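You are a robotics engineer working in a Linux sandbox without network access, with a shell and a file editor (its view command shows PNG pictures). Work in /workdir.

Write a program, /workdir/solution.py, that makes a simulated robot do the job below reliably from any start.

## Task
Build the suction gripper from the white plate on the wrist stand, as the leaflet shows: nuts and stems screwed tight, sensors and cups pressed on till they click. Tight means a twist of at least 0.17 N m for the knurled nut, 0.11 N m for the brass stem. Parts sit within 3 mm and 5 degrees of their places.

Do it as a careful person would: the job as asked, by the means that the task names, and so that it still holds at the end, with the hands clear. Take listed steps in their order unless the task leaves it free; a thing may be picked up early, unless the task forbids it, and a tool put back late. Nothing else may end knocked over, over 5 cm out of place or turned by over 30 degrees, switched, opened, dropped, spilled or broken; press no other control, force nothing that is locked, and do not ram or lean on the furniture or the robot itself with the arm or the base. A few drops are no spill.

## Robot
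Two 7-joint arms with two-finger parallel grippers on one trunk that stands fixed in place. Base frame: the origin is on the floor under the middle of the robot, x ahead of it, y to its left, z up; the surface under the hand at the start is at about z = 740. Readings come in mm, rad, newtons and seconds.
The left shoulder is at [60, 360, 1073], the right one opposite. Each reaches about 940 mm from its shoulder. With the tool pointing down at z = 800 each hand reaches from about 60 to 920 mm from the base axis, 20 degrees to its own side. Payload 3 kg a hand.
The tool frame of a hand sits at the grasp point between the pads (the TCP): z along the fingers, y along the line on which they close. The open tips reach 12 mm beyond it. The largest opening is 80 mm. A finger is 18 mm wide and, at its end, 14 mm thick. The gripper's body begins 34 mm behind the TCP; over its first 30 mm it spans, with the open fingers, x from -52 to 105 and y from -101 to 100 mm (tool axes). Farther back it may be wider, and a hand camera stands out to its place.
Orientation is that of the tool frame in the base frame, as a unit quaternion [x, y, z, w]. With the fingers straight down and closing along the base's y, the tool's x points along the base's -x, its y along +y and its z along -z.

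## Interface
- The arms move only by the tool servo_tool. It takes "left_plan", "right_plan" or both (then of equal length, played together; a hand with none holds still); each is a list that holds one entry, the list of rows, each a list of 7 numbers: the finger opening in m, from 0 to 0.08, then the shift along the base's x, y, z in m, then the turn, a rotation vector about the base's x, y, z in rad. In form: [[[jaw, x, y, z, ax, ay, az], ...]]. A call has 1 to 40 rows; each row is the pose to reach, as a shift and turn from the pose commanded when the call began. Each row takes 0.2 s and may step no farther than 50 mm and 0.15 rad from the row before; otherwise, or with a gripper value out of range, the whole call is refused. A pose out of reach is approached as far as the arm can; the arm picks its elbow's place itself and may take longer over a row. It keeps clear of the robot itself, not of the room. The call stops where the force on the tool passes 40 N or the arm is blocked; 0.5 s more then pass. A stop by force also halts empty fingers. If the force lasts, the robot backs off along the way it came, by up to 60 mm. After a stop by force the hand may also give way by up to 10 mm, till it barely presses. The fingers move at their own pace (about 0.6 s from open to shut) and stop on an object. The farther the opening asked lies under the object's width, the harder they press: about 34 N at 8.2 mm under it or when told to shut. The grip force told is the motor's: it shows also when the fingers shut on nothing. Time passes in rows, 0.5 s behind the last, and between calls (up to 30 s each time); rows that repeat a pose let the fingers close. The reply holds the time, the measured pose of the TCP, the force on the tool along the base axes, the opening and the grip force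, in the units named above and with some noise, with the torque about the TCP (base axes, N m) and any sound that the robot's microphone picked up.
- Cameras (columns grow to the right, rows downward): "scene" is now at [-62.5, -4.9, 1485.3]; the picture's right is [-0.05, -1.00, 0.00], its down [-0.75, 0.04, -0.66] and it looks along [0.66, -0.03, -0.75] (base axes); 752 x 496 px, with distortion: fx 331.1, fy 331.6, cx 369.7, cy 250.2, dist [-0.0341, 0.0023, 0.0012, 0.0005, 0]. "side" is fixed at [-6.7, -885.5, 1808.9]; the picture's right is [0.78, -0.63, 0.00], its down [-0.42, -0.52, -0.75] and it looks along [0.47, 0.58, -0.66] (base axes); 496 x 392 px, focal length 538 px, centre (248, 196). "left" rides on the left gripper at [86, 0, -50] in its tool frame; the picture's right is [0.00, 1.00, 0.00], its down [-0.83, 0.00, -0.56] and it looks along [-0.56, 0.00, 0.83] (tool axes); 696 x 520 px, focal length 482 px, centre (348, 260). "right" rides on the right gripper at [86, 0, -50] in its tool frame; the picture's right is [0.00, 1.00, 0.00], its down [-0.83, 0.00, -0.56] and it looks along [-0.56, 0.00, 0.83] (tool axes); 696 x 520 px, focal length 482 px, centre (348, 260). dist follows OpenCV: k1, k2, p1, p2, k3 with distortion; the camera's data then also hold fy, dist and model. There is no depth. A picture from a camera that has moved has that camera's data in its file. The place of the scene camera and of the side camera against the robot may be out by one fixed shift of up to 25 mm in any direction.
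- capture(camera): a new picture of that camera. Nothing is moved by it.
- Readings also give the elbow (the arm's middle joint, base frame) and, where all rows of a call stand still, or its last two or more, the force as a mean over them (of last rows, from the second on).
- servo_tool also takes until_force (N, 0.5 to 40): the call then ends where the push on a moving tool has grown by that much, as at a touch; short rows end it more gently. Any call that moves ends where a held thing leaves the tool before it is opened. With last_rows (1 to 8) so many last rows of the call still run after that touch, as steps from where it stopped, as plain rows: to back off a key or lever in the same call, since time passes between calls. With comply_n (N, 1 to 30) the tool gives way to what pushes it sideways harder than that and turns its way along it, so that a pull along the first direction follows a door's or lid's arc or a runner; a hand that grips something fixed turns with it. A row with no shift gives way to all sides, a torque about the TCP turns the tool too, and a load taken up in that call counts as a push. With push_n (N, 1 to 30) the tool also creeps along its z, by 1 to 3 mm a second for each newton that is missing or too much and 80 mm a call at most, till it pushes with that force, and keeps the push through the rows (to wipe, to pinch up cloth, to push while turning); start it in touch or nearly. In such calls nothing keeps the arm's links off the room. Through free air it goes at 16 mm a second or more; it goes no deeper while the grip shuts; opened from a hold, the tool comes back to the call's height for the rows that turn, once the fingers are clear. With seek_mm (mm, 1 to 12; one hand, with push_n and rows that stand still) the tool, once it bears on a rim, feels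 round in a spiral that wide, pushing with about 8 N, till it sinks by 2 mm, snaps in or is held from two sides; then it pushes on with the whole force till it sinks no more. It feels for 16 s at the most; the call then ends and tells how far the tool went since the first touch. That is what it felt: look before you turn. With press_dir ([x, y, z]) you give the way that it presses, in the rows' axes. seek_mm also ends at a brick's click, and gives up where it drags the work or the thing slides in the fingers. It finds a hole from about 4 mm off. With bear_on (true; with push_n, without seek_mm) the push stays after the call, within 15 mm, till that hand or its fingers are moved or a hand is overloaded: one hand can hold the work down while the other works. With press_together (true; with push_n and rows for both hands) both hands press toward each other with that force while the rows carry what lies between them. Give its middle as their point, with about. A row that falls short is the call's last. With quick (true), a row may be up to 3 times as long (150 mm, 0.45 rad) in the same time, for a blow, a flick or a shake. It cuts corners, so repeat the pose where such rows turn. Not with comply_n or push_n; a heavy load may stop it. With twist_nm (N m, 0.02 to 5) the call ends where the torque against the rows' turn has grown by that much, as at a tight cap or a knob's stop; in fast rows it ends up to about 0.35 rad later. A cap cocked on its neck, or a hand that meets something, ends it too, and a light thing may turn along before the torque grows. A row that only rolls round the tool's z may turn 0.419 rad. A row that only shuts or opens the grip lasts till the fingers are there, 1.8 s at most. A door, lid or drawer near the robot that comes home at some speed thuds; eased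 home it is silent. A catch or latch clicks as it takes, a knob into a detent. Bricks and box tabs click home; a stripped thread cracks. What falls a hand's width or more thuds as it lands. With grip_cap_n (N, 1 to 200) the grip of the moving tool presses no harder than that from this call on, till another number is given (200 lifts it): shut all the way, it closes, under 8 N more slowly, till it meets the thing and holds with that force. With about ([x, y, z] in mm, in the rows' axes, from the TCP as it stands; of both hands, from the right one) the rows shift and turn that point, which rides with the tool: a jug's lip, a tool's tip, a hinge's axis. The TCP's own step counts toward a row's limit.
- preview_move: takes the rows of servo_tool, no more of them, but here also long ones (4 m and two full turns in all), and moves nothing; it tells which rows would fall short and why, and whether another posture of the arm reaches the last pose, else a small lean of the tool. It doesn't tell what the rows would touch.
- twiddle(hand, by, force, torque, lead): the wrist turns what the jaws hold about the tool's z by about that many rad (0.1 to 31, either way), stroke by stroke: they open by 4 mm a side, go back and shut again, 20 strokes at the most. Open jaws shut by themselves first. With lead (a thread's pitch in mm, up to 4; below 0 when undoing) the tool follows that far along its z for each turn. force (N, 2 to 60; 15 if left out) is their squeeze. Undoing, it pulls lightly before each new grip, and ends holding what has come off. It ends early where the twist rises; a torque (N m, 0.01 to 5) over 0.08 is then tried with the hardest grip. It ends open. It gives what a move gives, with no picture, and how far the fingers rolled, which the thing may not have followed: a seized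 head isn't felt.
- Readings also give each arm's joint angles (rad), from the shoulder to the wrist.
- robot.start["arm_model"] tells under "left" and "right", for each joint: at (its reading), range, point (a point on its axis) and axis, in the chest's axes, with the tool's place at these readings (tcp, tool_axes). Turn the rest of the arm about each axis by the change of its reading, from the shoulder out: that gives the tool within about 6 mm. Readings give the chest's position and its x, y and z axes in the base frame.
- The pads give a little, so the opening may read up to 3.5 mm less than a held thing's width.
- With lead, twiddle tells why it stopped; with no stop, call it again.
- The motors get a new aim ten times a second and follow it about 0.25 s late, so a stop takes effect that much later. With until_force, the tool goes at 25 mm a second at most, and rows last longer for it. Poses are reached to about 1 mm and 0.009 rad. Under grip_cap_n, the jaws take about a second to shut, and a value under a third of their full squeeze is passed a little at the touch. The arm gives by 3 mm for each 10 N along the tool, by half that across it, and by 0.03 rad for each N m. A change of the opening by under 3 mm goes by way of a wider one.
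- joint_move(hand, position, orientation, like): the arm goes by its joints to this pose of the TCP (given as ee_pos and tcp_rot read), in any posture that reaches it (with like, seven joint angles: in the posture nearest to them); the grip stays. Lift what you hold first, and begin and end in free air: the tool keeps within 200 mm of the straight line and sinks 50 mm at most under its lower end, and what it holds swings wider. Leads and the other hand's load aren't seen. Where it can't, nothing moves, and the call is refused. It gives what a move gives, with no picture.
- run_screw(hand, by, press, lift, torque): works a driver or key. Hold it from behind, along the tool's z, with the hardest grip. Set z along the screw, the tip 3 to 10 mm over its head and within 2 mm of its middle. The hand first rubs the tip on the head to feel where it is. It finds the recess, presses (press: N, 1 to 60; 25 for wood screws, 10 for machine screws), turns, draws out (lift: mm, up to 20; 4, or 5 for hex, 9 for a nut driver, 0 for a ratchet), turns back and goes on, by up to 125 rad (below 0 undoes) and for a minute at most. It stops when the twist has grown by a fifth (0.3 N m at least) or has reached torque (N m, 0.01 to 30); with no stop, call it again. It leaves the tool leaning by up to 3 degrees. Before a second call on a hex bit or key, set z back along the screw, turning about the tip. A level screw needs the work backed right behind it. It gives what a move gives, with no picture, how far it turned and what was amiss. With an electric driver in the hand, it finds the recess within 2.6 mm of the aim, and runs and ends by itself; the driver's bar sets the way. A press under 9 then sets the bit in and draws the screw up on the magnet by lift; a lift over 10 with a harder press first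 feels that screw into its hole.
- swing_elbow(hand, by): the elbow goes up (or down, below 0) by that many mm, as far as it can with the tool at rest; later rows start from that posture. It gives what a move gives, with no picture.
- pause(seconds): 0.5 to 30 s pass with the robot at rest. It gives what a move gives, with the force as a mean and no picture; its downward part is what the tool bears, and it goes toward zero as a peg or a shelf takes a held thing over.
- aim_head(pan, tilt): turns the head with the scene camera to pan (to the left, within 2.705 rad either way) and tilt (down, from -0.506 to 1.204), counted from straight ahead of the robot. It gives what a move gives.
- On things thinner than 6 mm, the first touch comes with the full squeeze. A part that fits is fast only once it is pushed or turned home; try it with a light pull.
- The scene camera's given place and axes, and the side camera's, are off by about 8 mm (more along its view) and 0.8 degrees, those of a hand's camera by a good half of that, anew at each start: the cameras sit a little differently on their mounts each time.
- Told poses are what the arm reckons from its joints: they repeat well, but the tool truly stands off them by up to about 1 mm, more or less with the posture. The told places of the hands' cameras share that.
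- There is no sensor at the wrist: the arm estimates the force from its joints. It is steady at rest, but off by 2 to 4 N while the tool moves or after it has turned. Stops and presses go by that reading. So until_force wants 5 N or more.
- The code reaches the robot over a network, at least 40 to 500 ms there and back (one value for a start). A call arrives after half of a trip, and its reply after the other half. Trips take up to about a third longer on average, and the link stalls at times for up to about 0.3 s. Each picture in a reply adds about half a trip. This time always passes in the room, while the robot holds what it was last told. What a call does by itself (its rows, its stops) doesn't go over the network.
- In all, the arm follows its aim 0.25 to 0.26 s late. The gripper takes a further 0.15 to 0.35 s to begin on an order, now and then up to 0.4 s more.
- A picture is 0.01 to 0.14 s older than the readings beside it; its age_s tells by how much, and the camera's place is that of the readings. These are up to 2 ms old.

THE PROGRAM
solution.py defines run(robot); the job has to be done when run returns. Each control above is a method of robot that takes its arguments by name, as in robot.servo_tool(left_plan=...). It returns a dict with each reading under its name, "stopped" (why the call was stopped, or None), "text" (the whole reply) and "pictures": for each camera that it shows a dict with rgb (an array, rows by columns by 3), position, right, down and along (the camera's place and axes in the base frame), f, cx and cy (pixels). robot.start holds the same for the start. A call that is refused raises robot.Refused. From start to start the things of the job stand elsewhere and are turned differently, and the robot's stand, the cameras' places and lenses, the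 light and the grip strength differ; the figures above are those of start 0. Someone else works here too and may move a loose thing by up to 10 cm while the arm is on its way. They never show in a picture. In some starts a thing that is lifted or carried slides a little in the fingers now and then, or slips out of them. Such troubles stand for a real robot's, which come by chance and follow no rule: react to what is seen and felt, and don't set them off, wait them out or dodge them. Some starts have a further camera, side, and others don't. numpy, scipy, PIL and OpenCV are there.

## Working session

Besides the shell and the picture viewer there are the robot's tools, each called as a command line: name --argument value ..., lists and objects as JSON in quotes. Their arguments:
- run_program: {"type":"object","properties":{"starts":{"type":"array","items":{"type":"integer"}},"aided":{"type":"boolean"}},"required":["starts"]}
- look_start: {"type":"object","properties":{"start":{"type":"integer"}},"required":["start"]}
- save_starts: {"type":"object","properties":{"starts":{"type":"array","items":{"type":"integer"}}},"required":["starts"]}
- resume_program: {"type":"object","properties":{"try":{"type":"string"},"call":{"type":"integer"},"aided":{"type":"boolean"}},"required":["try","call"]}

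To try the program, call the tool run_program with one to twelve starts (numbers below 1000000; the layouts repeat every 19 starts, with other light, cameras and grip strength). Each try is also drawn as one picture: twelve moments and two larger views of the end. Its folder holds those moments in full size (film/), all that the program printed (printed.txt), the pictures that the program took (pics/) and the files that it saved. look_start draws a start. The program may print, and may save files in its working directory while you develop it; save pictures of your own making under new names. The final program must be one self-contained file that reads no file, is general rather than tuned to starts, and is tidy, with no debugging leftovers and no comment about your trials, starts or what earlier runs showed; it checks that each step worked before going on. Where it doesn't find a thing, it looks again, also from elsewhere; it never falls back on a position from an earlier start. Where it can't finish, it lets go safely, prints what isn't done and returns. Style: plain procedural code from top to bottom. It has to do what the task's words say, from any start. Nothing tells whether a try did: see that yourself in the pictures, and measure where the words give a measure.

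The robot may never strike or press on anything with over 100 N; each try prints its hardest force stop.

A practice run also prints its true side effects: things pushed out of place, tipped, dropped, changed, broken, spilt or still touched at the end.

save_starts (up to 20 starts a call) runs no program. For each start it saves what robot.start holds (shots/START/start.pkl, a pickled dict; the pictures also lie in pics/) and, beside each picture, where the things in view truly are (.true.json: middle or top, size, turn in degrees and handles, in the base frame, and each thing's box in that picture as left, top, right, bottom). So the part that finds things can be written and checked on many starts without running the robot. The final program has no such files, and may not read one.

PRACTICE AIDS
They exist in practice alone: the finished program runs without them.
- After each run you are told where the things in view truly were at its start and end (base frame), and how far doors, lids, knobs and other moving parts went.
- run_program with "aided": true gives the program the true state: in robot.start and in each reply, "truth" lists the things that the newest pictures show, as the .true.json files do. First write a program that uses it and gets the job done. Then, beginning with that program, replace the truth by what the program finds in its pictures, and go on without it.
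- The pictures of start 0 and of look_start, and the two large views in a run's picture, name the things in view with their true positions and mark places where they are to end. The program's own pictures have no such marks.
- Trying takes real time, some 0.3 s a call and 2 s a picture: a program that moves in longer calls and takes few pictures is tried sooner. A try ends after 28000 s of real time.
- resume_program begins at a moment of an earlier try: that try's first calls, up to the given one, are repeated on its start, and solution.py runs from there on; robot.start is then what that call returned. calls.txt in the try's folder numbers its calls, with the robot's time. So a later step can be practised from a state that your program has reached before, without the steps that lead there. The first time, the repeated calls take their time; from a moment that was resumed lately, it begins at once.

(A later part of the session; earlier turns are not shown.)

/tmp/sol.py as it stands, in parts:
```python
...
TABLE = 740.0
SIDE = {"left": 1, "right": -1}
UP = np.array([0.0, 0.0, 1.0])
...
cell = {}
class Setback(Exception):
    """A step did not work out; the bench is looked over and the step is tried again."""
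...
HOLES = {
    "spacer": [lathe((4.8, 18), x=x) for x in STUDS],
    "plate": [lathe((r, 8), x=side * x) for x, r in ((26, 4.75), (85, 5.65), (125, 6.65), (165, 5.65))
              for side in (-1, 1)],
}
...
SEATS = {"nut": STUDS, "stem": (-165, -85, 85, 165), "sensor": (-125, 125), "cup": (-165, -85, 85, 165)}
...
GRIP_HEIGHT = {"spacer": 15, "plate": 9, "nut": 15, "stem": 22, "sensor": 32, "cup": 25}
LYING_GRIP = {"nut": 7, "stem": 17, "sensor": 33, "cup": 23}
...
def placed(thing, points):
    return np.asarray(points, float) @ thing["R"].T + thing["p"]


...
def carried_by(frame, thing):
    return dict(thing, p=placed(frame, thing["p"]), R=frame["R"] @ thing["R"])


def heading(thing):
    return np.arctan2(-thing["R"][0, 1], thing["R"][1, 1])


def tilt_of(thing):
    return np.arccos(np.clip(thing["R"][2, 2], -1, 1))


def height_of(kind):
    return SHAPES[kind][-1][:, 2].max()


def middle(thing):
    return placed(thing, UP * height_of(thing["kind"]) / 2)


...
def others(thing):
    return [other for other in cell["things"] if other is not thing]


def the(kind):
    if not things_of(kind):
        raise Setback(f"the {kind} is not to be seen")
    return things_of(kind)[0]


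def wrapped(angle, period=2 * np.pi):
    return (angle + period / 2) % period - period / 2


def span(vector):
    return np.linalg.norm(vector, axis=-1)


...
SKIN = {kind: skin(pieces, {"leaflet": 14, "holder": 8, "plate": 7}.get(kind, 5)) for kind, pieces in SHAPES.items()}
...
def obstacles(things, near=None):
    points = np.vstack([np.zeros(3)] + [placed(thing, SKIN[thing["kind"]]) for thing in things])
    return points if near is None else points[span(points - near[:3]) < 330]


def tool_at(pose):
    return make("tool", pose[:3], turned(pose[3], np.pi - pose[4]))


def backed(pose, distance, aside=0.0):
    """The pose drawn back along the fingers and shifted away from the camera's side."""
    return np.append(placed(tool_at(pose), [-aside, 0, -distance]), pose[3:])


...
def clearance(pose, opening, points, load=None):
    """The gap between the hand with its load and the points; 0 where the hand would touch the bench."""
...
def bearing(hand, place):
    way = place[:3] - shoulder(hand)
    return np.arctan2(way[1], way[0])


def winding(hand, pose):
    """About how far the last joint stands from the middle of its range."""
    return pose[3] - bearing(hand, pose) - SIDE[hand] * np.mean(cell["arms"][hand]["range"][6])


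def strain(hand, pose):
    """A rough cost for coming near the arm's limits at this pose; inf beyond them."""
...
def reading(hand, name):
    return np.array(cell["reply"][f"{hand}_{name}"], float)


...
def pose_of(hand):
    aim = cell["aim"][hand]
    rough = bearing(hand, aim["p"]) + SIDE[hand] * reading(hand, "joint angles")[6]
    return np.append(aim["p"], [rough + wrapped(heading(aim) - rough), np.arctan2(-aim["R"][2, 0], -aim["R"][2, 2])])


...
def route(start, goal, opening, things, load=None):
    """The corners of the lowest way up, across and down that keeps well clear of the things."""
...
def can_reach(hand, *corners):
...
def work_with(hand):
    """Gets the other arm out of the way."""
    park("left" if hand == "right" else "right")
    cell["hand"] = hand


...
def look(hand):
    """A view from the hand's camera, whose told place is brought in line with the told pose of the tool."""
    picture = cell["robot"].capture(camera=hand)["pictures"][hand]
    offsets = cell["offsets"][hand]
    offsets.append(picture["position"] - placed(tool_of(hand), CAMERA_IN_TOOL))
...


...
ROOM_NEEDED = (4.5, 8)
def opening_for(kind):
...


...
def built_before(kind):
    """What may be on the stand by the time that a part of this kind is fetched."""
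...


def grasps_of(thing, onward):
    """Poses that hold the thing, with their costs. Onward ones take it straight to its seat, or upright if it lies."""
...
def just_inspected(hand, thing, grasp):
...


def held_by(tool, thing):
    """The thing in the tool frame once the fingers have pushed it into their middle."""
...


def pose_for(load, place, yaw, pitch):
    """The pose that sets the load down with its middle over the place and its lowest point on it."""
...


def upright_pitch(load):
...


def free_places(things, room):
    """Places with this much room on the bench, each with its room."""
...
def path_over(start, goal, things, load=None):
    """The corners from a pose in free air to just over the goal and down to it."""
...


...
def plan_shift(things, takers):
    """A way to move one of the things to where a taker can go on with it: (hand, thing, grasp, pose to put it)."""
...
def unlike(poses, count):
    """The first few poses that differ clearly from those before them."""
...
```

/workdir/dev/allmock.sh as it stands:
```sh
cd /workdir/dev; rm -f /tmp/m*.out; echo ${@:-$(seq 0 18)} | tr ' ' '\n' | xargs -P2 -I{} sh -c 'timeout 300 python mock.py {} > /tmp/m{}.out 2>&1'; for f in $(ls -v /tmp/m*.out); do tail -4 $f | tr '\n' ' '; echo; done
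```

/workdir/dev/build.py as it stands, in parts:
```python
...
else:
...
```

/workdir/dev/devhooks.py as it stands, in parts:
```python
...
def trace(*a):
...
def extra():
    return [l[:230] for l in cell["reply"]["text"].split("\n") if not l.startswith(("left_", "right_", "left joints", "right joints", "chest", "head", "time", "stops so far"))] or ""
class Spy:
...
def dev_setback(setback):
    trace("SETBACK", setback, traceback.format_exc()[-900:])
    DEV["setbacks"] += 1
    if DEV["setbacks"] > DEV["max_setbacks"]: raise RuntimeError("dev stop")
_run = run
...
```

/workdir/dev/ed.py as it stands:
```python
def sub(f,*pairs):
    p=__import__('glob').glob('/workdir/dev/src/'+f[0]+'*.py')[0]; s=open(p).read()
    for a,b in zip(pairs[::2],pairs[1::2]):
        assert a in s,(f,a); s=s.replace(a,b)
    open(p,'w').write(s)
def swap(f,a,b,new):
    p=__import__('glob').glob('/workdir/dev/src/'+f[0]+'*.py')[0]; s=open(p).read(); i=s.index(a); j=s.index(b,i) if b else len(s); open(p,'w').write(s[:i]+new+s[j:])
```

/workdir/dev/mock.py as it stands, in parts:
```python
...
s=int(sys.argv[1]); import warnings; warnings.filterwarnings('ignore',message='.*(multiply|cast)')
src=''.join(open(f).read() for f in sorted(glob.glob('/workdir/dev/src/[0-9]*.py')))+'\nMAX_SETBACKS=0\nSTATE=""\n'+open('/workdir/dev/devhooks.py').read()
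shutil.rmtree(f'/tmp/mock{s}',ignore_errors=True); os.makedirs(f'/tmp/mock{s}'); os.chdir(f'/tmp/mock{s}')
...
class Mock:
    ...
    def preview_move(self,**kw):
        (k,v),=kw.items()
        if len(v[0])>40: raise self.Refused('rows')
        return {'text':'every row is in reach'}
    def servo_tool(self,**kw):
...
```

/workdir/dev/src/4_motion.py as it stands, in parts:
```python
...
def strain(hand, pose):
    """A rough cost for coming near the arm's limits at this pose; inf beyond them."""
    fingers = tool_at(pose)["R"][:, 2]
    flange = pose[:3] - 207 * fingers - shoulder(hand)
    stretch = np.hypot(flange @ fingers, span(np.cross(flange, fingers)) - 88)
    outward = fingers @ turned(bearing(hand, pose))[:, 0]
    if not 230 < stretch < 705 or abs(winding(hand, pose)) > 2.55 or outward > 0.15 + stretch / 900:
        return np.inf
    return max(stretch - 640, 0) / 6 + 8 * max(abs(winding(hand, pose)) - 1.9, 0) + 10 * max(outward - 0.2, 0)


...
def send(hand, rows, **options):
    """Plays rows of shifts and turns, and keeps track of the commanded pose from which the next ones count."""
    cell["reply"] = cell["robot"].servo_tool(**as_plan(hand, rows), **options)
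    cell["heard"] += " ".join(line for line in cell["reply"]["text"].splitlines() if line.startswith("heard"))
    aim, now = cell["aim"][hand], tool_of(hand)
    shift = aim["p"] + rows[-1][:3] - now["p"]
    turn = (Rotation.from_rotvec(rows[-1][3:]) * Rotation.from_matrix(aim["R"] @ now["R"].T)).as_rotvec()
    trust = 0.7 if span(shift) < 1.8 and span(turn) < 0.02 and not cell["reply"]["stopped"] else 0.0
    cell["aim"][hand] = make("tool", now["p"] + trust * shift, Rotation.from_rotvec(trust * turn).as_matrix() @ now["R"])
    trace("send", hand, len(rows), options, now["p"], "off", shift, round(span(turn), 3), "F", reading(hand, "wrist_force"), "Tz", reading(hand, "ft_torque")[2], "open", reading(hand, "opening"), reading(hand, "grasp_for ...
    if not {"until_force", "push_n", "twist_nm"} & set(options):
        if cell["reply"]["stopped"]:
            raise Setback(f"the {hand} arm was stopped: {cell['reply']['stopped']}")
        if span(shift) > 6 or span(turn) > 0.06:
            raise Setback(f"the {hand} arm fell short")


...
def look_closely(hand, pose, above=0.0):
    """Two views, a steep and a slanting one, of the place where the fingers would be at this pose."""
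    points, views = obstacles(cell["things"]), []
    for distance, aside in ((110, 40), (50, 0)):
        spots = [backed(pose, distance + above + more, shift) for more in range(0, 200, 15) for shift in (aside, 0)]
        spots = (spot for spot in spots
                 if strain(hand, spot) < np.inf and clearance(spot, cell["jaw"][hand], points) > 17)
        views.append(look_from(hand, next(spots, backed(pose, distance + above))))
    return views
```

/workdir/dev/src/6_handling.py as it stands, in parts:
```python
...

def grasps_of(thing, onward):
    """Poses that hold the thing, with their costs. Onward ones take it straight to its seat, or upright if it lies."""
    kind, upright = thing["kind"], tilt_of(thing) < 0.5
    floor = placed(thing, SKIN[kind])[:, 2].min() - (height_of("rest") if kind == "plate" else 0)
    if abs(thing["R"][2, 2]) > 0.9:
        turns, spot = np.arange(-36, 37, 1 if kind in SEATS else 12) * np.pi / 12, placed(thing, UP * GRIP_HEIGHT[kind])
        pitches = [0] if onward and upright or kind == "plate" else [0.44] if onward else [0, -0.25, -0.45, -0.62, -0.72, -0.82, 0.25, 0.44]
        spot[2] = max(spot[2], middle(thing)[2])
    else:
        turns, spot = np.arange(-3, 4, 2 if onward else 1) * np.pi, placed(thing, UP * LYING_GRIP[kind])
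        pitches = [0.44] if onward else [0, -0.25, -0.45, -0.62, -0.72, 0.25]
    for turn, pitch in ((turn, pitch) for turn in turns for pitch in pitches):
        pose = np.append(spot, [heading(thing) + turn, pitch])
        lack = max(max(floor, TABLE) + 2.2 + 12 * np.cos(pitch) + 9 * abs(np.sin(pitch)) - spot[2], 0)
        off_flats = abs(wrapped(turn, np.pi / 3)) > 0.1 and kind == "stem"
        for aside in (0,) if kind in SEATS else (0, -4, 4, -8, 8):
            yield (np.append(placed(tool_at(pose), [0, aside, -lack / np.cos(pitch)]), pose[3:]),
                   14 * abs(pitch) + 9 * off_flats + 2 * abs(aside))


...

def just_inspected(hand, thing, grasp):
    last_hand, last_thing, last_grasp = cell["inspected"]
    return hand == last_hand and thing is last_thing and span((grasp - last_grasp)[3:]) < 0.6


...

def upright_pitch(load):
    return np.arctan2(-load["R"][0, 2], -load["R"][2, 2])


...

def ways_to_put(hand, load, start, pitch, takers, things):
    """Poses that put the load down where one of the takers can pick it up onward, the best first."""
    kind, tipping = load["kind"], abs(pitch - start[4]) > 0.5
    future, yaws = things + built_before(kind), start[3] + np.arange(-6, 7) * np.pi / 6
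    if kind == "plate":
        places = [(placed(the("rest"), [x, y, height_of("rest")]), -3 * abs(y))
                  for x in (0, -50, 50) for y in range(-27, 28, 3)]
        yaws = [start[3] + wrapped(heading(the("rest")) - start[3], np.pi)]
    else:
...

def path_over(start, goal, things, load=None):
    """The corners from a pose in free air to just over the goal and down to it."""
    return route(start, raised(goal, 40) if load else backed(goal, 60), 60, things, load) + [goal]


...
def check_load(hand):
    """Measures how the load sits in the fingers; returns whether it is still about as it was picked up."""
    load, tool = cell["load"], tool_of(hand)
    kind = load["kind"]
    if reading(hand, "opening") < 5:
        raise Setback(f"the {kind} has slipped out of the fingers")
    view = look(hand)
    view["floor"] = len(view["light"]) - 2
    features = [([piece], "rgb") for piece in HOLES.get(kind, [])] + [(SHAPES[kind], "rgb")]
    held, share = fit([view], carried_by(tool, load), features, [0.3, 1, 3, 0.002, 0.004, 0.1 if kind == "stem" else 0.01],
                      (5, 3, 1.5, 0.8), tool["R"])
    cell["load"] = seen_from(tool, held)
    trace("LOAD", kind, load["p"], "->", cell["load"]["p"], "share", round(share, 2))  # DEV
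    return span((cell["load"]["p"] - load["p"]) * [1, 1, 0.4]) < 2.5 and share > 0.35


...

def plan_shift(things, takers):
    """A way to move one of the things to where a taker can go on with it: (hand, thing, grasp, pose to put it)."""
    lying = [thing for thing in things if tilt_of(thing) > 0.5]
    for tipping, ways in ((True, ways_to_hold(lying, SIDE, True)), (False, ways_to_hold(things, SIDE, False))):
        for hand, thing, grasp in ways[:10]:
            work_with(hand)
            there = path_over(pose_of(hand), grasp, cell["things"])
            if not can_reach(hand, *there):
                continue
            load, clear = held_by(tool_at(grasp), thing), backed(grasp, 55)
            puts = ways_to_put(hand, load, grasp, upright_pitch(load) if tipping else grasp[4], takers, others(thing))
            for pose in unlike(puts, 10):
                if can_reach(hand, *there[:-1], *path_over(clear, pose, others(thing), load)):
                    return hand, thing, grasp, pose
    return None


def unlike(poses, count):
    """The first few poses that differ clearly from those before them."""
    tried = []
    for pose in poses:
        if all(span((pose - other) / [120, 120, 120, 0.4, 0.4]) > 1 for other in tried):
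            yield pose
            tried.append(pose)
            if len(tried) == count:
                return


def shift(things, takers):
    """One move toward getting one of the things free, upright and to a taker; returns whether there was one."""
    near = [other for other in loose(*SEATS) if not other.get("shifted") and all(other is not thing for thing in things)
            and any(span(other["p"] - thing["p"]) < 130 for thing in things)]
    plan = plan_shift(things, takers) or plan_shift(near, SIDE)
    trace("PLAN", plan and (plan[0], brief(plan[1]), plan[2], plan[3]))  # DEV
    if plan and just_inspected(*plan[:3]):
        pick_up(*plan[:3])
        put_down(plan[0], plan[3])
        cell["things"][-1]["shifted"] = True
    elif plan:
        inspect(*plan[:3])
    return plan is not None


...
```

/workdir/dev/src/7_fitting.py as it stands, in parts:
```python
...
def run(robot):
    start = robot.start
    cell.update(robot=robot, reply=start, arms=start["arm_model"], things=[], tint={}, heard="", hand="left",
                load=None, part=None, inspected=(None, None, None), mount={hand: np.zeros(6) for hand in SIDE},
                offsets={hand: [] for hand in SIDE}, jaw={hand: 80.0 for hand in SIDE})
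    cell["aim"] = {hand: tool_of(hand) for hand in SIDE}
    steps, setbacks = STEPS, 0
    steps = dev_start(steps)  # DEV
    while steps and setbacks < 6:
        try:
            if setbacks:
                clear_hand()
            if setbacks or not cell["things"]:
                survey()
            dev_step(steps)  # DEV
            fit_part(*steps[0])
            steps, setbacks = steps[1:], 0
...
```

View /tmp/a.png

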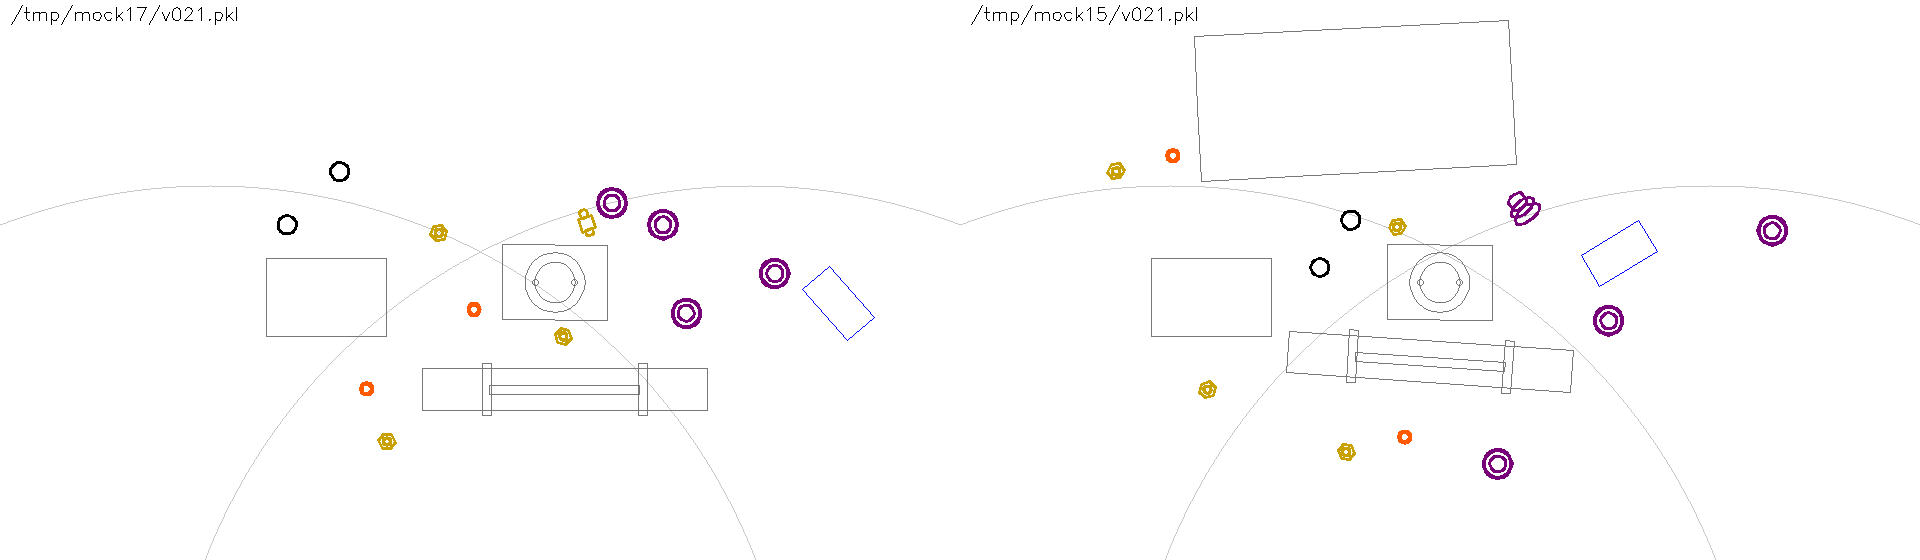

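```bash
cd /workdir/dev; python - <<'EOF'
from ed import *
swap('6','def grasps_of','def just_inspected','''def grasps_of(thing, onward, fine=False):
    """Poses that hold the thing, with their costs. Onward ones take it straight to its seat, or upright if it lies."""
    kind, upright = thing["kind"], tilt_of(thing) < 0.5
    floor = placed(thing, SKIN[kind])[:, 2].min() - (height_of("rest") if kind == "plate" else 0)
    if abs(thing["R"][2, 2]) > 0.9:
        turns, spot = np.arange(-36, 37, 1 if kind in SEATS else 12) * np.pi / 12, placed(thing, UP * GRIP_HEIGHT[kind])
        spot[2] = max(spot[2], middle(thing)[2])
    else:
        turns, spot = np.arange(-3, 4, 2 if onward else 1) * np.pi, placed(thing, UP * LYING_GRIP[kind])
    if onward or kind == "plate":
        pitches = [0] if upright else [0.44]
    else:
        pitches = np.arange(-8, 5, 1 if fine else 2) * 0.11
    shifts = [(0, 0, 0)]
    if kind in HOLES:
        shifts = [(0, y, 0) for y in (0, -4, 4, -8, 8)]
    elif fine:
        shifts = [(x, y, z) for x in (0, -4, 4) for y in (0, -3, 3) for z in (0, -3)]
    for turn, pitch in ((turn, pitch) for turn in turns for pitch in pitches):
        tool = tool_at([*spot, heading(thing) + turn, pitch])
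        lack = max(max(floor, TABLE) + 2.2 + 12 * np.cos(pitch) + 9 * abs(np.sin(pitch)) - spot[2], 0)
        off_flats = abs(wrapped(turn, np.pi / 3)) > 0.1 and kind == "stem"
        for shift in shifts:
            yield (np.append(placed(tool, shift - UP * lack / np.cos(pitch)), [heading(thing) + turn, pitch]),
                   14 * abs(pitch) + 9 * off_flats + 2 * span(shift))


def ways_to_hold(things, hands, onward, more=(), least=2.5, fine=False):
    """(hand, thing, grasp) for the grasps that have room and are in reach, the best first."""
    ways = []
    for thing in things:
        points = obstacles(others(thing) + list(more), thing["p"])
        for grasp, cost in grasps_of(thing, onward, fine):
            able = [hand for hand in hands if strain(hand, grasp) < np.inf]
            gap = clearance(grasp, opening_for(thing["kind"]), points) if able else 0
            for hand in able if gap > least else []:
                effort = strain(hand, grasp) + abs(grasp[3] - bearing(hand, grasp)) + 3 * (hand != cell["hand"])
                ways.append((cost + effort + 100 / min(gap, 16) - 8 * just_inspected(hand, thing, grasp),
                             (hand, thing, grasp)))
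    return [way for _, way in sorted(ways, key=lambda pair: pair[0])]


''')
swap('6','def ways_to_put','def path_over','''def ledges(things):
    """Free places on the holder and on the plate, beside which a hand that lies over has room."""
    spots = {"holder": [(-68, 0), (68, 0)] + [(x, y) for x in (-28, 28) for y in (-40, 40)],
             "plate": [(side * x, y) for side in (-1, 1) for x in (58, 105, 145, 180) for y in (-17, 17)]}
    places = [placed(thing, [x, y, height_of(thing["kind"])])
              for thing in things for x, y in spots.get(thing["kind"], [])]
    return [(place, 40) for place in places
            if all(span(place - thing["p"]) > 40 for thing in things if thing["kind"] in SEATS)]


def ways_to_put(hand, load, start, pitch, takers, things):
    """Poses that put the load down where one of the takers can pick it up onward, the best first."""
    kind, tipping = load["kind"], abs(pitch - start[4]) > 0.5
    future, yaws = things + built_before(kind), start[3] + np.arange(-9, 10) * np.pi / 6
    if kind == "plate":
        places = [(placed(the("rest"), [0, y, height_of("rest")]), -3 * abs(y)) for y in range(-27, 28, 3)]
        yaws = [start[3] + wrapped(heading(the("rest")) - start[3], np.pi)]
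    else:
        places = free_places(future, span(SKIN[kind][:, :2]).max() + 27) + (ledges(things) if pitch < -0.9 else [])
    options = []
    for place, room in places:
        ease = [strain(taker, np.append(place + 20 * UP, [bearing(taker, place), 0])) for taker in takers]
        for yaw in yaws if min(ease) < np.inf else []:
            pose = np.append(place + 25 * UP, [yaw, pitch])
            effort = strain(hand, pose) + abs(yaw - start[3]) + 2 * tipping * abs(winding(hand, pose))
            if effort < np.inf:
                options.append((effort + np.minimum(ease, 30).sum() + span(place - start[:3]) / 60 - min(room, 65) / 4,
                                place, yaw))
    now, later = obstacles(things), obstacles(things if tipping else future)
    needed = ROOM_NEEDED[0] if kind == "plate" or tipping else ROOM_NEEDED[1] + 2
    for _, place, yaw in sorted(options, key=lambda option: option[0]):
        pose = pose_for(load, place, yaw, pitch)
        pose[2] = max(pose[2], TABLE + 2 + 12 * np.cos(pitch) + 9 * abs(np.sin(pitch)))
        if clearance(pose, opening_for(kind), now) > needed - 1 \\
                and any(min(strain(taker, grasp) for taker in takers) < np.inf
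                        and clearance(grasp, opening_for(kind), later) > needed + 0.3
                        for grasp, _ in grasps_of(carried_by(tool_at(pose), load), True)):
            yield pose


''')
swap('6','def plan_shift','def unlike','''def plan_shift(things, takers):
    """A way to move one of the things to where a taker can go on with it: (hand, thing, grasp, pose to put it)."""
    things = [thing for thing in things if thing.get("shifts", 0) < 5]
    lying = [thing for thing in things if tilt_of(thing) > 0.5]
    for tipping, fine in ((True, False), (False, False), (False, True)):
        ways = ways_to_hold(lying if tipping else things, SIDE, tipping, least=2 if fine else 4, fine=fine)
        for hand, thing, grasp in ways[:30 if fine else 10]:
            work_with(hand)
            there = path_over(pose_of(hand), grasp, cell["things"])
            if not can_reach(hand, *there):
                continue
            load, clear = held_by(tool_at(grasp), thing), backed(grasp, 55)
            puts = ways_to_put(hand, load, grasp, tipping_pitch(load) if tipping else grasp[4], takers, others(thing))
            useful = (pose for pose in puts if tipping or thing["kind"] == "plate" or span(pose - grasp) > 40)
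            for pose in unlike(useful, 12):
                if can_reach(hand, *there[:-1], *path_over(clear, pose, others(thing), load)):
                    return hand, thing, grasp, pose
    return None


''')
sub('6','''def upright_pitch(load):
    return np.arctan2(-load["R"][0, 2], -load["R"][2, 2])
''','''def tipping_pitch(load):
    """The pitch that stands the load up; a nut on edge or a cup on its lip is only leaned over till it topples."""
    pitch = np.arctan2(-load["R"][0, 2], -load["R"][2, 2])
    return -0.7 if load["kind"] == "nut" or abs(pitch) > 1.3 else pitch
''','''not other.get("shifted")''','''not other.get("shifts")''',
'''cell["things"][-1]["shifted"] = True''','''cell["things"][-1]["shifts"] = plan[1].get("shifts", 0) + 1''',
'''if tilt_of(thing) > 0.5
                   or not ways_to_hold''','''if tilt_of(thing) > 0.5
                   or thing["kind"] in SEATS and thing["p"][2] > TABLE + 5
                   or not ways_to_hold''',
'''    if reading(hand, "opening") < 5:
        raise Setback(f"the {kind} has slipped out of the fingers")
    view = look(hand)''','''    view = look(hand)''')
sub('4','abs(winding(hand, pose)) > 2.55','abs(winding(hand, pose)) > 2.72',
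'''    if not {"until_force"''','''    if cell["load"] and hand == cell["hand"] and reading(hand, "opening") < 4:
        kind, cell["load"] = cell["load"]["kind"], None
        raise Setback(f"the {kind} has slipped out of the fingers")
    if not {"until_force"''',
'''        spots = (spot for spot in spots
                 if strain(hand, spot) < np.inf and clearance(spot, cell["jaw"][hand], points) > 17)
''','''        spots = (spot for spot in spots
                 if strain(hand, spot) < np.inf and clearance(spot, cell["jaw"][hand], points) > 17
                 and (strain(hand, spot) == 0 or can_reach(hand, *route(pose_of(hand), spot, 80, cell["things"]))))
''','''    points, views = obstacles(cell["things"]), []
''','''    points, views = obstacles(cell["things"]), []
    work_with(hand)
''')
sub('7','setbacks < 6','setbacks < 8')
EOF
python build.py dev 2; (bash allmock.sh 8 12 15 17 > /tmp/allmock.out 2>&1 &)
```

```text
1405 lines
```

run_program --starts '[0,4,9,13]' --aided true

```text
start 0: the program crashed; ended at 1257 s after 704 calls; force stops 0; side effects: none; picture: runs/012_start0/film.png
truly, at the start (base frame, mm): spacer block middle [708.0, -378.0, 749.0], turned -37.0 degrees; white tool plate middle [520.0, -100.0, 756.0], turned -90.0 degrees; knurled nut middle [554.0, 322.0, 747.0], turned 35.0 degrees; knurled nut middle [431.0, -103.0, 747.0], turned 70.0 degrees; brass stem middle [588.0, 63.0, 757.0], turned 93.0 degrees; brass stem middle [731.0, 90.0, 757.0], turned -7.0 degrees; brass stem middle [443.0, 230.0, 757.0], turned 15.0 degrees; brass stem middle [769.0, -49.0, 757.0], turned -20.0 degrees; part sensor middle [750.0, -91.0, 762.0], turned -29.0 degrees; part sensor middle [734.0, 355.0, 762.0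], turned -154.0 degrees; suction cup middle [644.0, -272.0, 755.0], turned -127.0 degrees; suction cup middle [514.0, -337.0, 755.0], turned 83.0 degrees; suction cup middle [754.0, -200.0, 755.0], turned -4.0 degrees; suction cup middle [796.0, -465.0, 755.0], turned -170.0 degrees; stem holder middle [640.0, 205.0, 748.0], turned -90.0 degrees; plate rest middle [520.0, -100.0, 746.0], turned -90.0 degrees
truly, at the end (base frame, mm): spacer block middle [660.0, -100.0, 799.0], turned 89.0 degrees; white tool plate middle [661.0, -100.0, 812.0], turned -90.0 degrees; knurled nut middle [660.0, -74.0, 823.0], turned -73.0 degrees; knurled nut middle [660.0, -126.0, 823.0], turned 115.0 degrees; brass stem middle [660.0, -185.0, 826.0], turned 149.0 degrees; brass stem middle [660.0, -265.0, 826.0], turned 30.0 degrees; brass stem middle [661.0, -15.0, 826.0], turned 89.0 degrees; brass stem middle [661.0, 65.0, 826.0], turned -30.0 degrees; part sensor middle [660.0, -225.0, 828.0], turned 15.0 degrees; part sensor middle [661.0, 25.0, 828.0], turned 115.0 degrees; suction cup middle [436.0, -252.0, 755.0], turned -128.0 degrees; suction cup middle [514.0, -337.0, 755.0], turned 83.0 degrees; suction cup middle [754.0, -200.0, 755.0], turned -4.0 degrees; suction cup middle [796.0, -465.0, 755.0], turned -170.0 degrees; stem holder middle [640.0, 205.0, 748.0], turned -90.0 degrees; plate rest middle [520.0, -100.0, 746.0], turned -90.0 degrees
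Setback with the sensor: the left arm fell short
Setback with the sensor: the left arm fell short
Setback with the sensor: the left arm fell short
Traceback (most recent call last):
  File "solution.py", line 1337, in run
    fit_part(*steps[0])
    ~~~~~~~~^^^^^^^^^^^
  File "solution.py", line 1299, in fit_part
    let_go(hand, opening_for(kind))
    ~~~~~~^^^^^^^^^^^^^^^^^^^^^^^^^
  File "solution.py", line 1037, in let_go
    move(hand, backed(pose_of(hand), 55), pace=30)
    ~~~~^^^^^^^^^^^^^^^^^^^^^^^^^^^^^^^^^^^^^^^^^^
  File "solution.py", line 669, in move
    send(hand, rows_to(hand, poses[:count]), **options)
    ~~~~^^^^^^^^^^^^^^^^^^^^^^^^^^^^^^^^^^^^^^^^^^^^^^^
  File "solution.py", line 651, in send
    raise Setback(f"the {hand} arm fell short")
<run_path>.Setback: the left arm fell short

During handling of the above exception, another exception occurred:

Traceback (most recent call last):
  File "solution.py", line 1404, in run
    _run(robot)
    ~~~~^^^^^^^
  File "solution.py", line 1341, in run
    dev_setback(setback)  # DEV
    ~~~~~~~~~~~^^^^^^^^^
  File "solution.py", line 1400, in dev_setback
    if DEV["setbacks"] > DEV["max_setbacks"]: raise RuntimeError("dev stop")
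                                              ^^^^^^^^^^^^^^^^^^^^^^^^^^^^^^
RuntimeError: dev stop

start 4: the program crashed; ended at 865 s after 539 calls; force stops 1, the hardest at 40 N; side effects: none; picture: runs/012_start4/film.png
truly, at the start (base frame, mm): spacer block middle [613.0, -165.0, 749.0], turned 94.0 degrees; white tool plate middle [513.0, -77.0, 756.0], turned -90.0 degrees; knurled nut middle [436.0, 158.0, 747.0], turned -151.0 degrees; knurled nut middle [530.0, 152.0, 747.0], turned -77.0 degrees; brass stem middle [873.0, 232.0, 757.0], turned 23.0 degrees; brass stem middle [726.0, 461.0, 757.0], turned 123.0 degrees; brass stem middle [523.0, 380.0, 757.0], turned 27.0 degrees; brass stem middle [692.0, 108.0, 757.0], turned -147.0 degrees; part sensor middle [724.0, 242.0, 748.0], turned -103.0 degrees; part sensor middle [443.0, 208.0, 762.0], turned 142.0 degrees; suction cup middle [697.0, -166.0, 755.0], turned 74.0 degrees; suction cup middle [763.0, -49.0, 755.0], turned -8.0 degrees; suction cup middle [639.0, -296.0, 755.0], turned -75.0 degrees; suction cup middle [734.0, -338.0, 755.0], turned -126.0 degrees; plate rest middle [513.0, -77.0, 746.0], turned -90.0 degrees; stem holder middle [646.0, 314.0, 748.0], turned -102.0 degrees
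truly, at the end (base frame, mm): spacer block middle [660.0, 0.0, 799.0], turned 90.0 degrees; white tool plate middle [660.0, 0.0, 812.0], turned -90.0 degrees; knurled nut middle [660.0, 26.0, 823.0], turned 62.0 degrees; knurled nut middle [660.0, -26.0, 823.0], turned -90.0 degrees; brass stem middle [659.0, -165.0, 826.0], turned 31.0 degrees; brass stem middle [726.0, 461.0, 757.0], turned 123.0 degrees; brass stem middle [523.0, 380.0, 757.0], turned 27.0 degrees; brass stem middle [563.0, 145.0, 757.0], turned -147.0 degrees; part sensor middle [419.0, 90.0, 762.0], turned -15.0 degrees; part sensor middle [443.0, 208.0, 762.0], turned 142.0 degrees; suction cup middle [437.0, -216.0, 755.0], turned 73.0 degrees; suction cup middle [419.0, -18.0, 755.0], turned -10.0 degrees; suction cup middle [639.0, -296.0, 755.0], turned -75.0 degrees; suction cup middle [734.0, -338.0, 755.0], turned -126.0 degrees; plate rest middle [513.0, -77.0, 746.0], turned -90.0 degrees; leaflet middle [917.0, -24.0, 873.0], turned -86.0 degrees
Setback with the plate: no plate can be picked up
Setback with the stem: the stem does not sit right
Setback with the stem: the right arm was stopped: stopped in row 2 (right hand): the force on the tool passed its limit at 40 N (the readings are from after the stop); the commanded pose is now the measured one
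Traceback (most recent call last):
  File "solution.py", line 1337, in run
    fit_part(*steps[0])
    ~~~~~~~~^^^^^^^^^^^
  File "solution.py", line 1296, in fit_part
    screw_tight(hand, seat)
    ~~~~~~~~~~~^^^^^^^^^^^^
  File "solution.py", line 1270, in screw_tight
    roll(hand, -room_to_roll(hand)[1])
    ~~~~^^^^^^^^^^^^^^^^^^^^^^^^^^^^^^
  File "solution.py", line 681, in roll
    send(hand, np.outer(angles, [0, 0, -LEAD / (2 * np.pi), 0, 0, -1]), **options)
    ~~~~^^^^^^^^^^^^^^^^^^^^^^^^^^^^^^^^^^^^^^^^^^^^^^^^^^^^^^^^^^^^^^^^^^^^^^^^^^
  File "solution.py", line 649, in send
    raise Setback(f"the {hand} arm was stopped: {cell['reply']['stopped']}")
<run_path>.Setback: the right arm was stopped: stopped in row 2 (right hand): the force on the tool passed its limit at 40 N (the readings are from after the stop); the commanded pose is now the measured one

During handling of the above exception, another exception occurred:

Traceback (most recent call last):
  File "solution.py", line 1404, in run
    _run(robot)
    ~~~~^^^^^^^
  File "solution.py", line 1341, in run
    dev_setback(setback)  # DEV
    ~~~~~~~~~~~^^^^^^^^^
  File "solution.py", line 1400, in dev_setback
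    if DEV["setbacks"] > DEV["max_setbacks"]: raise RuntimeError("dev stop")
                                              ^^^^^^^^^^^^^^^^^^^^^^^^^^^^^^
RuntimeError: dev stop

start 9: the program crashed; ended at 942 s after 512 calls; force stops 1, the hardest at 40 N; side effects: none; picture: runs/012_start9/film.png
truly, at the start (base frame, mm): spacer block middle [852.0, -281.0, 749.0], turned -173.0 degrees; white tool plate middle [520.0, 58.0, 756.0], turned -90.0 degrees; knurled nut middle [453.0, 159.0, 747.0], turned 149.0 degrees; knurled nut middle [743.0, 193.0, 747.0], turned -43.0 degrees; brass stem middle [628.0, 476.0, 757.0], turned -160.0 degrees; brass stem middle [404.0, 145.0, 757.0], turned -177.0 degrees; brass stem middle [607.0, 162.0, 757.0], turned -142.0 degrees; brass stem middle [791.0, 190.0, 757.0], turned -124.0 degrees; part sensor middle [660.0, 173.0, 762.0], turned -74.0 degrees; part sensor middle [772.0, 377.0, 762.0], turned 0.0 degrees; suction cup middle [424.0, -94.0, 755.0], turned -20.0 degrees; suction cup middle [661.0, -120.0, 755.0], turned 121.0 degrees; suction cup middle [531.0, -192.0, 755.0], turned 56.0 degrees; suction cup middle [563.0, -337.0, 755.0], turned 101.0 degrees; stem holder middle [640.0, 355.0, 748.0], turned -90.0 degrees; plate rest middle [520.0, 58.0, 746.0], turned -90.0 degrees
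truly, at the end (base frame, mm): spacer block middle [660.0, 50.0, 799.0], turned -90.0 degrees; white tool plate middle [660.0, 50.0, 812.0], turned -90.0 degrees; knurled nut middle [660.0, 76.0, 823.0], turned 11.0 degrees; knurled nut middle [660.0, 24.0, 823.0], turned -28.0 degrees; brass stem middle [628.0, 476.0, 757.0], turned -160.0 degrees; brass stem middle [660.0, -115.0, 826.0], turned -150.0 degrees; brass stem middle [436.0, 1.0, 757.0], turned -141.0 degrees; brass stem middle [436.0, -270.0, 757.0], turned -123.0 degrees; part sensor middle [436.0, 73.0, 762.0], turned -74.0 degrees; part sensor middle [772.0, 377.0, 762.0], turned 0.0 degrees; suction cup middle [424.0, -94.0, 755.0], turned -20.0 degrees; suction cup middle [436.0, -180.0, 755.0], turned 121.0 degrees; suction cup middle [531.0, -192.0, 755.0], turned 56.0 degrees; suction cup middle [563.0, -337.0, 755.0], turned 101.0 degrees; plate rest middle [520.0, 58.0, 746.0], turned -90.0 degrees; leaflet middle [931.0, 69.0, 873.0], turned -86.0 degrees
Setback with the spacer: the spacer has slipped out of the fingers
Setback with the stem: the stem does not sit right
Setback with the stem: the right arm was stopped: stopped in row 9 (right hand): the force on the tool passed its limit at 40 N (the readings are from after the stop); the commanded pose is now the measured one
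Traceback (most recent call last):
  File "solution.py", line 1337, in run
    fit_part(*steps[0])
    ~~~~~~~~^^^^^^^^^^^
  File "solution.py", line 1296, in fit_part
    screw_tight(hand, seat)
    ~~~~~~~~~~~^^^^^^^^^^^^
  File "solution.py", line 1270, in screw_tight
    roll(hand, -room_to_roll(hand)[1])
    ~~~~^^^^^^^^^^^^^^^^^^^^^^^^^^^^^^
  File "solution.py", line 681, in roll
    send(hand, np.outer(angles, [0, 0, -LEAD / (2 * np.pi), 0, 0, -1]), **options)
    ~~~~^^^^^^^^^^^^^^^^^^^^^^^^^^^^^^^^^^^^^^^^^^^^^^^^^^^^^^^^^^^^^^^^^^^^^^^^^^
  File "solution.py", line 649, in send
    raise Setback(f"the {hand} arm was stopped: {cell['reply']['stopped']}")
<run_path>.Setback: the right arm was stopped: stopped in row 9 (right hand): the force on the tool passed its limit at 40 N (the readings are from after the stop); the commanded pose is now the measured one

During handling of the above exception, another exception occurred:

Traceback (most recent call last):
  File "solution.py", line 1404, in run
    _run(robot)
    ~~~~^^^^^^^
  File "solution.py", line 1341, in run
    dev_setback(setback)  # DEV
    ~~~~~~~~~~~^^^^^^^^^
  File "solution.py", line 1400, in dev_setback
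    if DEV["setbacks"] > DEV["max_setbacks"]: raise RuntimeError("dev stop")
                                              ^^^^^^^^^^^^^^^^^^^^^^^^^^^^^^
RuntimeError: dev stop

start 13: the program crashed; ended at 443 s after 308 calls; force stops 0; side effects: none; picture: runs/012_start13/film.png
truly, at the start (base frame, mm): spacer block middle [738.0, -209.0, 749.0], turned -8.0 degrees; white tool plate middle [543.0, -87.0, 756.0], turned -85.0 degrees; knurled nut middle [565.0, 195.0, 747.0], turned -5.0 degrees; knurled nut middle [805.0, 75.0, 747.0], turned 144.0 degrees; brass stem middle [561.0, 252.0, 757.0], turned 104.0 degrees; brass stem middle [766.0, 386.0, 757.0], turned 121.0 degrees; brass stem middle [862.0, 198.0, 757.0], turned -172.0 degrees; brass stem middle [602.0, 150.0, 757.0], turned -2.0 degrees; part sensor middle [742.0, 113.0, 762.0], turned 65.0 degrees; part sensor middle [807.0, 165.0, 762.0], turned 141.0 degrees; suction cup middle [828.0, -107.0, 755.0], turned -42.0 degrees; suction cup middle [512.0, -387.0, 755.0], turned -50.0 degrees; suction cup middle [631.0, -314.0, 755.0], turned 30.0 degrees; suction cup middle [821.0, -352.0, 755.0], turned -143.0 degrees; stem holder middle [690.0, 255.0, 748.0], turned -90.0 degrees; plate rest middle [543.0, -87.0, 746.0], turned -85.0 degrees
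truly, at the end (base frame, mm): spacer block middle [710.0, -49.0, 799.0], turned 90.0 degrees; white tool plate middle [710.0, -50.0, 812.0], turned -90.0 degrees; knurled nut middle [565.0, 195.0, 747.0], turned -5.0 degrees; knurled nut middle [648.0, 25.0, 747.0], turned 164.0 degrees; brass stem middle [561.0, 252.0, 757.0], turned 104.0 degrees; brass stem middle [766.0, 386.0, 757.0], turned 121.0 degrees; brass stem middle [473.0, 144.0, 757.0], turned -172.0 degrees; brass stem middle [602.0, 150.0, 757.0], turned -2.0 degrees; part sensor middle [490.0, 217.0, 762.0], turned 140.0 degrees; part sensor middle [807.0, 165.0, 762.0], turned 141.0 degrees; suction cup middle [474.0, -234.0, 755.0], turned -45.0 degrees; suction cup middle [512.0, -387.0, 755.0], turned -50.0 degrees; suction cup middle [631.0, -314.0, 755.0], turned 30.0 degrees; suction cup middle [821.0, -352.0, 755.0], turned -143.0 degrees; plate rest middle [543.0, -87.0, 746.0], turned -85.0 degrees; leaflet middle [977.0, -68.0, 873.0], turned -93.0 degrees
Setback with the spacer: the sensor has slipped out of the fingers
Setback with the spacer: the spacer has slipped out of the fingers
Setback with the nut: the nut has slipped out of the fingers
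Traceback (most recent call last):
  File "solution.py", line 1337, in run
    fit_part(*steps[0])
    ~~~~~~~~^^^^^^^^^^^
  File "solution.py", line 1294, in fit_part
    insert(hand, pose, seat)
    ~~~~~~^^^^^^^^^^^^^^^^^^
  File "solution.py", line 1207, in insert
    travel(hand, raised(pose, MEETS[kind] + 22))
    ~~~~~~^^^^^^^^^^^^^^^^^^^^^^^^^^^^^^^^^^^^^^
  File "solution.py", line 720, in travel
    move(hand, *route(pose_of(hand), goal, max(cell["jaw"][hand], reading(hand, "opening")), cell["things"],
    ~~~~^^^^^^^^^^^^^^^^^^^^^^^^^^^^^^^^^^^^^^^^^^^^^^^^^^^^^^^^^^^^^^^^^^^^^^^^^^^^^^^^^^^^^^^^^^^^^^^^^^^^
  File "solution.py", line 669, in move
    send(hand, rows_to(hand, poses[:count]), **options)
    ~~~~^^^^^^^^^^^^^^^^^^^^^^^^^^^^^^^^^^^^^^^^^^^^^^^
  File "solution.py", line 646, in send
    raise Setback(f"the {kind} has slipped out of the fingers")
<run_path>.Setback: the nut has slipped out of the fingers

During handling of the above exception, another exception occurred:

Traceback (most recent call last):
  File "solution.py", line 1404, in run
    _run(robot)
    ~~~~^^^^^^^
  File "solution.py", line 1341, in run
    dev_setback(setback)  # DEV
    ~~~~~~~~~~~^^^^^^^^^
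  File "solution.py", line 1400, in dev_setback
    if DEV["setbacks"] > DEV["max_setbacks"]: raise RuntimeError("dev stop")
                                              ^^^^^^^^^^^^^^^^^^^^^^^^^^^^^^
RuntimeError: dev stop
```

```bash
cat /tmp/allmock.out; cd /workdir/dev; python - <<'EOF'
s=open('devhooks.py').read()
s=s.replace('''    _run(robot)
''','''    try: _run(robot)
    except RuntimeError as e:
        if str(e) != "dev stop": raise
''').replace('trace("SETBACK", setback, traceback.format_exc()[-900:])','trace("SETBACK", setback, "@", ">".join(f.name for f in traceback.extract_tb(setback.__traceback__)))')
s=s.replace('''    return [l[:230] for''','''    return [l.replace("the force on the tool changed by as much as was asked", "touch").split("; the commanded")[0][:200] for''')
open('devhooks.py','w').write(s)
EOF
cat > tr.sh <<'EOF'
# tr.sh run from to : compact trace between call numbers
awk -v a=$2 -v b=$3 '/^\[/{n=substr($1,2)+0; if(n>=a&&n<=b)print}' /workdir/runs/$1/trace.txt | grep -v -e 'every row is in reach' -e AWKWARD ${4:+-e "$4"} | sed -e 's/  */ /g; s/array//g; s/the force on the tool changed by as much as was asked/touch/; s/; the commanded.*//; s/ {} / /; s/\[ /[/g; s/ \]/]/g; s/send right/R/; s/send left/L/' | cut -c1-${W:-210}
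EOF
cd ../runs; grep -n -e SETBACK -e STEP 012_start*/trace.txt | cut -c1-130 | sed 's/trace.txt:[0-9]*://'; bash ../dev/tr.sh 012_start0 640 706 | grep -v ' [LR] [0-9]* \[[0-9. -]* 1[01][0-9][0-9]' 
```

```text
The suction gripper is built. time 971.9999999999981 calls 737 pictures 142 setbacks 0 8 worst gap 3.7 puts 8 cpu 73 
The suction gripper is built. time 995.1999999999981 calls 729 pictures 139 setbacks 0 12 worst gap 3.2 puts 7 cpu 94 
The suction gripper is built. time 1065.5999999999983 calls 797 pictures 147 setbacks 0 15 worst gap 3.5 puts 9 cpu 77 
The suction gripper is built. time 1122.1999999999982 calls 835 pictures 154 setbacks 0 17 worst gap 3.7 puts 12 cpu 85 
012_start0/[43 76s p20] STEP ('spacer', 0) cpu 17
012_start0/[168 288s p42] STEP ('plate', 0) cpu 44
012_start0/[193 318s p49] STEP ('nut', -26) cpu 45
012_start0/[291 508s p56] STEP ('nut', 26) cpu 46
012_start0/[364 646s p63] STEP ('stem', -165) cpu 48
012_start0/[412 740s p70] STEP ('stem', -85) cpu 49
012_start0/[459 825s p77] STEP ('stem', 85) cpu 51
012_start0/[526 947s p84] STEP ('stem', 165) cpu 52
012_start0/[580 1046s p91] STEP ('sensor', -125) cpu 54
012_start0/[607 1087s p98] STEP ('sensor', 125) cpu 55
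012_start0/[630 1127s p103] SETBACK the left arm fell short Traceback (most recent call last):
012_start0/[657 1162s p115] STEP ('sensor', 125) cpu 66
012_start0/[667 1192s p117] SETBACK the left arm fell short Traceback (most recent call last):
012_start0/[694 1227s p129] STEP ('sensor', 125) cpu 76
012_start0/[704 1257s p131] SETBACK the left arm fell short Traceback (most recent call last):
012_start13/[43 71s p20] STEP ('spacer', 0) cpu 15
012_start13/[57 98s p22] SETBACK the sensor has slipped out of the fingers 337, in run
012_start13/[84 130s p34] STEP ('spacer', 0) cpu 30
012_start13/[206 312s p53] SETBACK the spacer has slipped out of the fingers Traceback (most recent call last):
012_start13/[233 344s p65] STEP ('spacer', 0) cpu 60
012_start13/[262 393s p72] STEP ('plate', 0) cpu 61
012_start13/[290 423s p79] STEP ('nut', -26) cpu 63
012_start13/[308 443s p83] SETBACK the nut has slipped out of the fingers ^^^^^^
012_start4/[43 72s p20] STEP ('spacer', 0) cpu 14
012_start4/[218 335s p50] STEP ('plate', 0) cpu 57
012_start4/[224 340s p52] SETBACK no plate can be picked up Traceback (most recent call last):
012_start4/[251 373s p64] STEP ('plate', 0) cpu 66
012_start4/[316 467s p77] STEP ('nut', -26) cpu 76
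012_start4/[383 587s p84] STEP ('nut', 26) cpu 78
012_start4/[450 706s p91] STEP ('stem', -165) cpu 79
012_start4/[501 798s p98] SETBACK the stem does not sit right Traceback (most recent call last):
012_start4/[528 833s p110] STEP ('stem', -165) cpu 90
012_start4/[539 865s p112] SETBACK the right arm was stopped: stopped in row 2 (right hand): the force on the tool p
012_start9/[43 81s p20] STEP ('spacer', 0) cpu 17
012_start9/[187 332s p44] SETBACK the spacer has slipped out of the fingers ^^^
012_start9/[214 370s p56] STEP ('spacer', 0) cpu 60
012_start9/[241 418s p63] STEP ('plate', 0) cpu 62
012_start9/[268 452s p70] STEP ('nut', -26) cpu 63
012_start9/[333 578s p77] STEP ('nut', 26) cpu 65
012_start9/[426 775s p84] STEP ('stem', -165) cpu 66
012_start9/[474 869s p91] SETBACK the stem does not sit right Traceback (most recent call last):
012_start9/[501 909s p103] STEP ('stem', -165) cpu 76
012_start9/[512 942s p105] SETBACK the right arm was stopped: stopped in row 9 (right hand): the force on the tool p
[657 1162s p115] EXTRA nut(527.9,-170.4,751.5 y-179.1 t90 s0.41)
[657 1162s p115] SURVEY stand(660.9,-100.3,740.0 y90.4 t0 s0.91) rest(521.2,-100.1,740.0 y90.1 t0 s0.00) spacer(660.1,-99.0,789.5 y89.5 t0 s0.66) plate(661.0,-100.5,808.1 y90.0 t0 s0.79) nut(660.7,-125.3,815.0 
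[657 1162s p115] STEP ('sensor', 125) cpu 66
[659 1180s p115] L 20 [661. -15.1 947.5] off [-0.04 -0.41 0.] 0.003 F [-1.2 0.8 0.2] Tz -0.12 open 27.5 0.1 
[661 1182s p116] L 5 [661.2 24.6 887.3] off [-0.24 -0.11 0.2] 0.003 F [-0.6 1.1 -0.9] Tz 0.03 open 27.5 0.1 
[662 1182s p117] ON SEAT sensor(660.9,24.7,805.1 y94.9 t0 s0.75) off [0.03 0.04 -0.6]
[663 1185s p117] L 3 {'until_force': 12} [661.1 24.9 837.] off [-0.18 -0.12 0.05] 0.003 F [0. 0. 0.7] Tz -0.09 open 27.5 0.0 
[664 1187s p117] L 1 {'grip_cap_n': 200} [661. 24.9 837.1] off [-0.03 -0.09 -0.06] 0.003 F [-0.7 -0.3 0.7] Tz -0.09 open 15.0 33.6 
[665 1189s p117] L 6 {'push_n': 12} [661. 24.9 837.1] off [-0.02 -0.06 -0.04] 0.002 F [-5.3 2.4 11.6] Tz -0.12 open 15.0 33.9 
[665 1189s p117] PRESS 12 [0.2 0.04 -0.5] heard: snap
[666 1191s p117] L 1 [661. 24.9 837.1] off [-0.01 -0.04 -0.03] 0.002 F [0.1 -0.6 0.4] Tz -0.09 open 27.9 0.1 
[667 1192s p117] L 3 [661. 24.9 885.6] off [-0.01 -0.03 6.48] 0.003 F [-0.1 -2. 1.] Tz -0.06 open 27.9 0.0 
[667 1192s p117] SETBACK the left arm fell short Traceback (most recent call last):
[668 1193s p117] L 1 [660.9 25. 886.1] off [0.1 -0.1 -0.5] 0.0 F [0.5 -1.3 1.4] Tz -0.07 open 37.9 0.0 
[669 1195s p117] L 3 [661.6 25. 940.8] off [-0.63 -0.07 -0.05] 0.004 F [1. -0.3 1.] Tz 0.03 open 37.9 0.0 
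[694 1227s p129] EXTRA nut(527.8,-170.7,751.5 y-179.8 t90 s0.41)
[694 1227s p129] EXTRA nut(527.7,-188.0,751.5 y179.0 t90 s0.40)
[694 1227s p129] SURVEY stand(660.9,-100.3,740.0 y90.4 t0 s0.91) rest(521.2,-100.1,740.0 y90.1 t0 s0.00) spacer(660.1,-99.0,789.5 y89.5 t0 s0.66) plate(661.0,-100.5,808.1 y90.0 t0 s0.79) nut(660.7,-125.3,815.0 
[694 1227s p129] STEP ('sensor', 125) cpu 76
[696 1246s p129] L 20 [660.9 -15.8 947.] off [0.06 0.29 0.5] 0.003 F [1.1 -0.4 1.8] Tz -0.02 open 28.4 0.0 
[698 1248s p130] L 5 [660.5 25.1 887.3] off [0.46 -0.61 0.2] 0.004 F [0.2 -1.4 1.9] Tz -0.06 open 28.4 0.0 
[699 1248s p131] ON SEAT sensor(660.9,24.7,805.3 y98.5 t0 s0.75) off [-0.02 0.1 -0.34]
[700 1251s p131] L 3 {'until_force': 12} [661.1 24.8 837.3] off [-0.1 0.08 0.01] 0.003 F [-0.4 -0.3 0.4] Tz -0.01 open 28.4 0.0 
[701 1252s p131] L 1 {'grip_cap_n': 200} [660.9 24.9 837.5] off [0.13 -0.04 -0.19] 0.002 F [-1.6 0. 0.5] Tz -0.01 open 15.0 34.0 
[702 1254s p131] L 6 {'push_n': 12} [661. 24.9 837.5] off [-0.01 -0.03 -0.13] 0.001 F [-6. 2.9 11.6] Tz -0.05 open 15.0 34.1 
[702 1254s p131] PRESS 12 [0.11 0.2 -0.14] heard: snap
[703 1256s p131] L 1 [661. 24.9 837.4] off [-0.01 -0.02 0.01] 0.001 F [-0.9 0.3 0.6] Tz 0.0 open 27.9 0.2 
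[704 1257s p131] L 3 [661.1 24.8 885.7] off [-0.11 -0.03 6.7] 0.003 F [-0.3 0.5 -1.1] Tz -0.03 open 27.9 0.1 
[704 1257s p131] SETBACK the left arm fell short Traceback (most recent call last):
```

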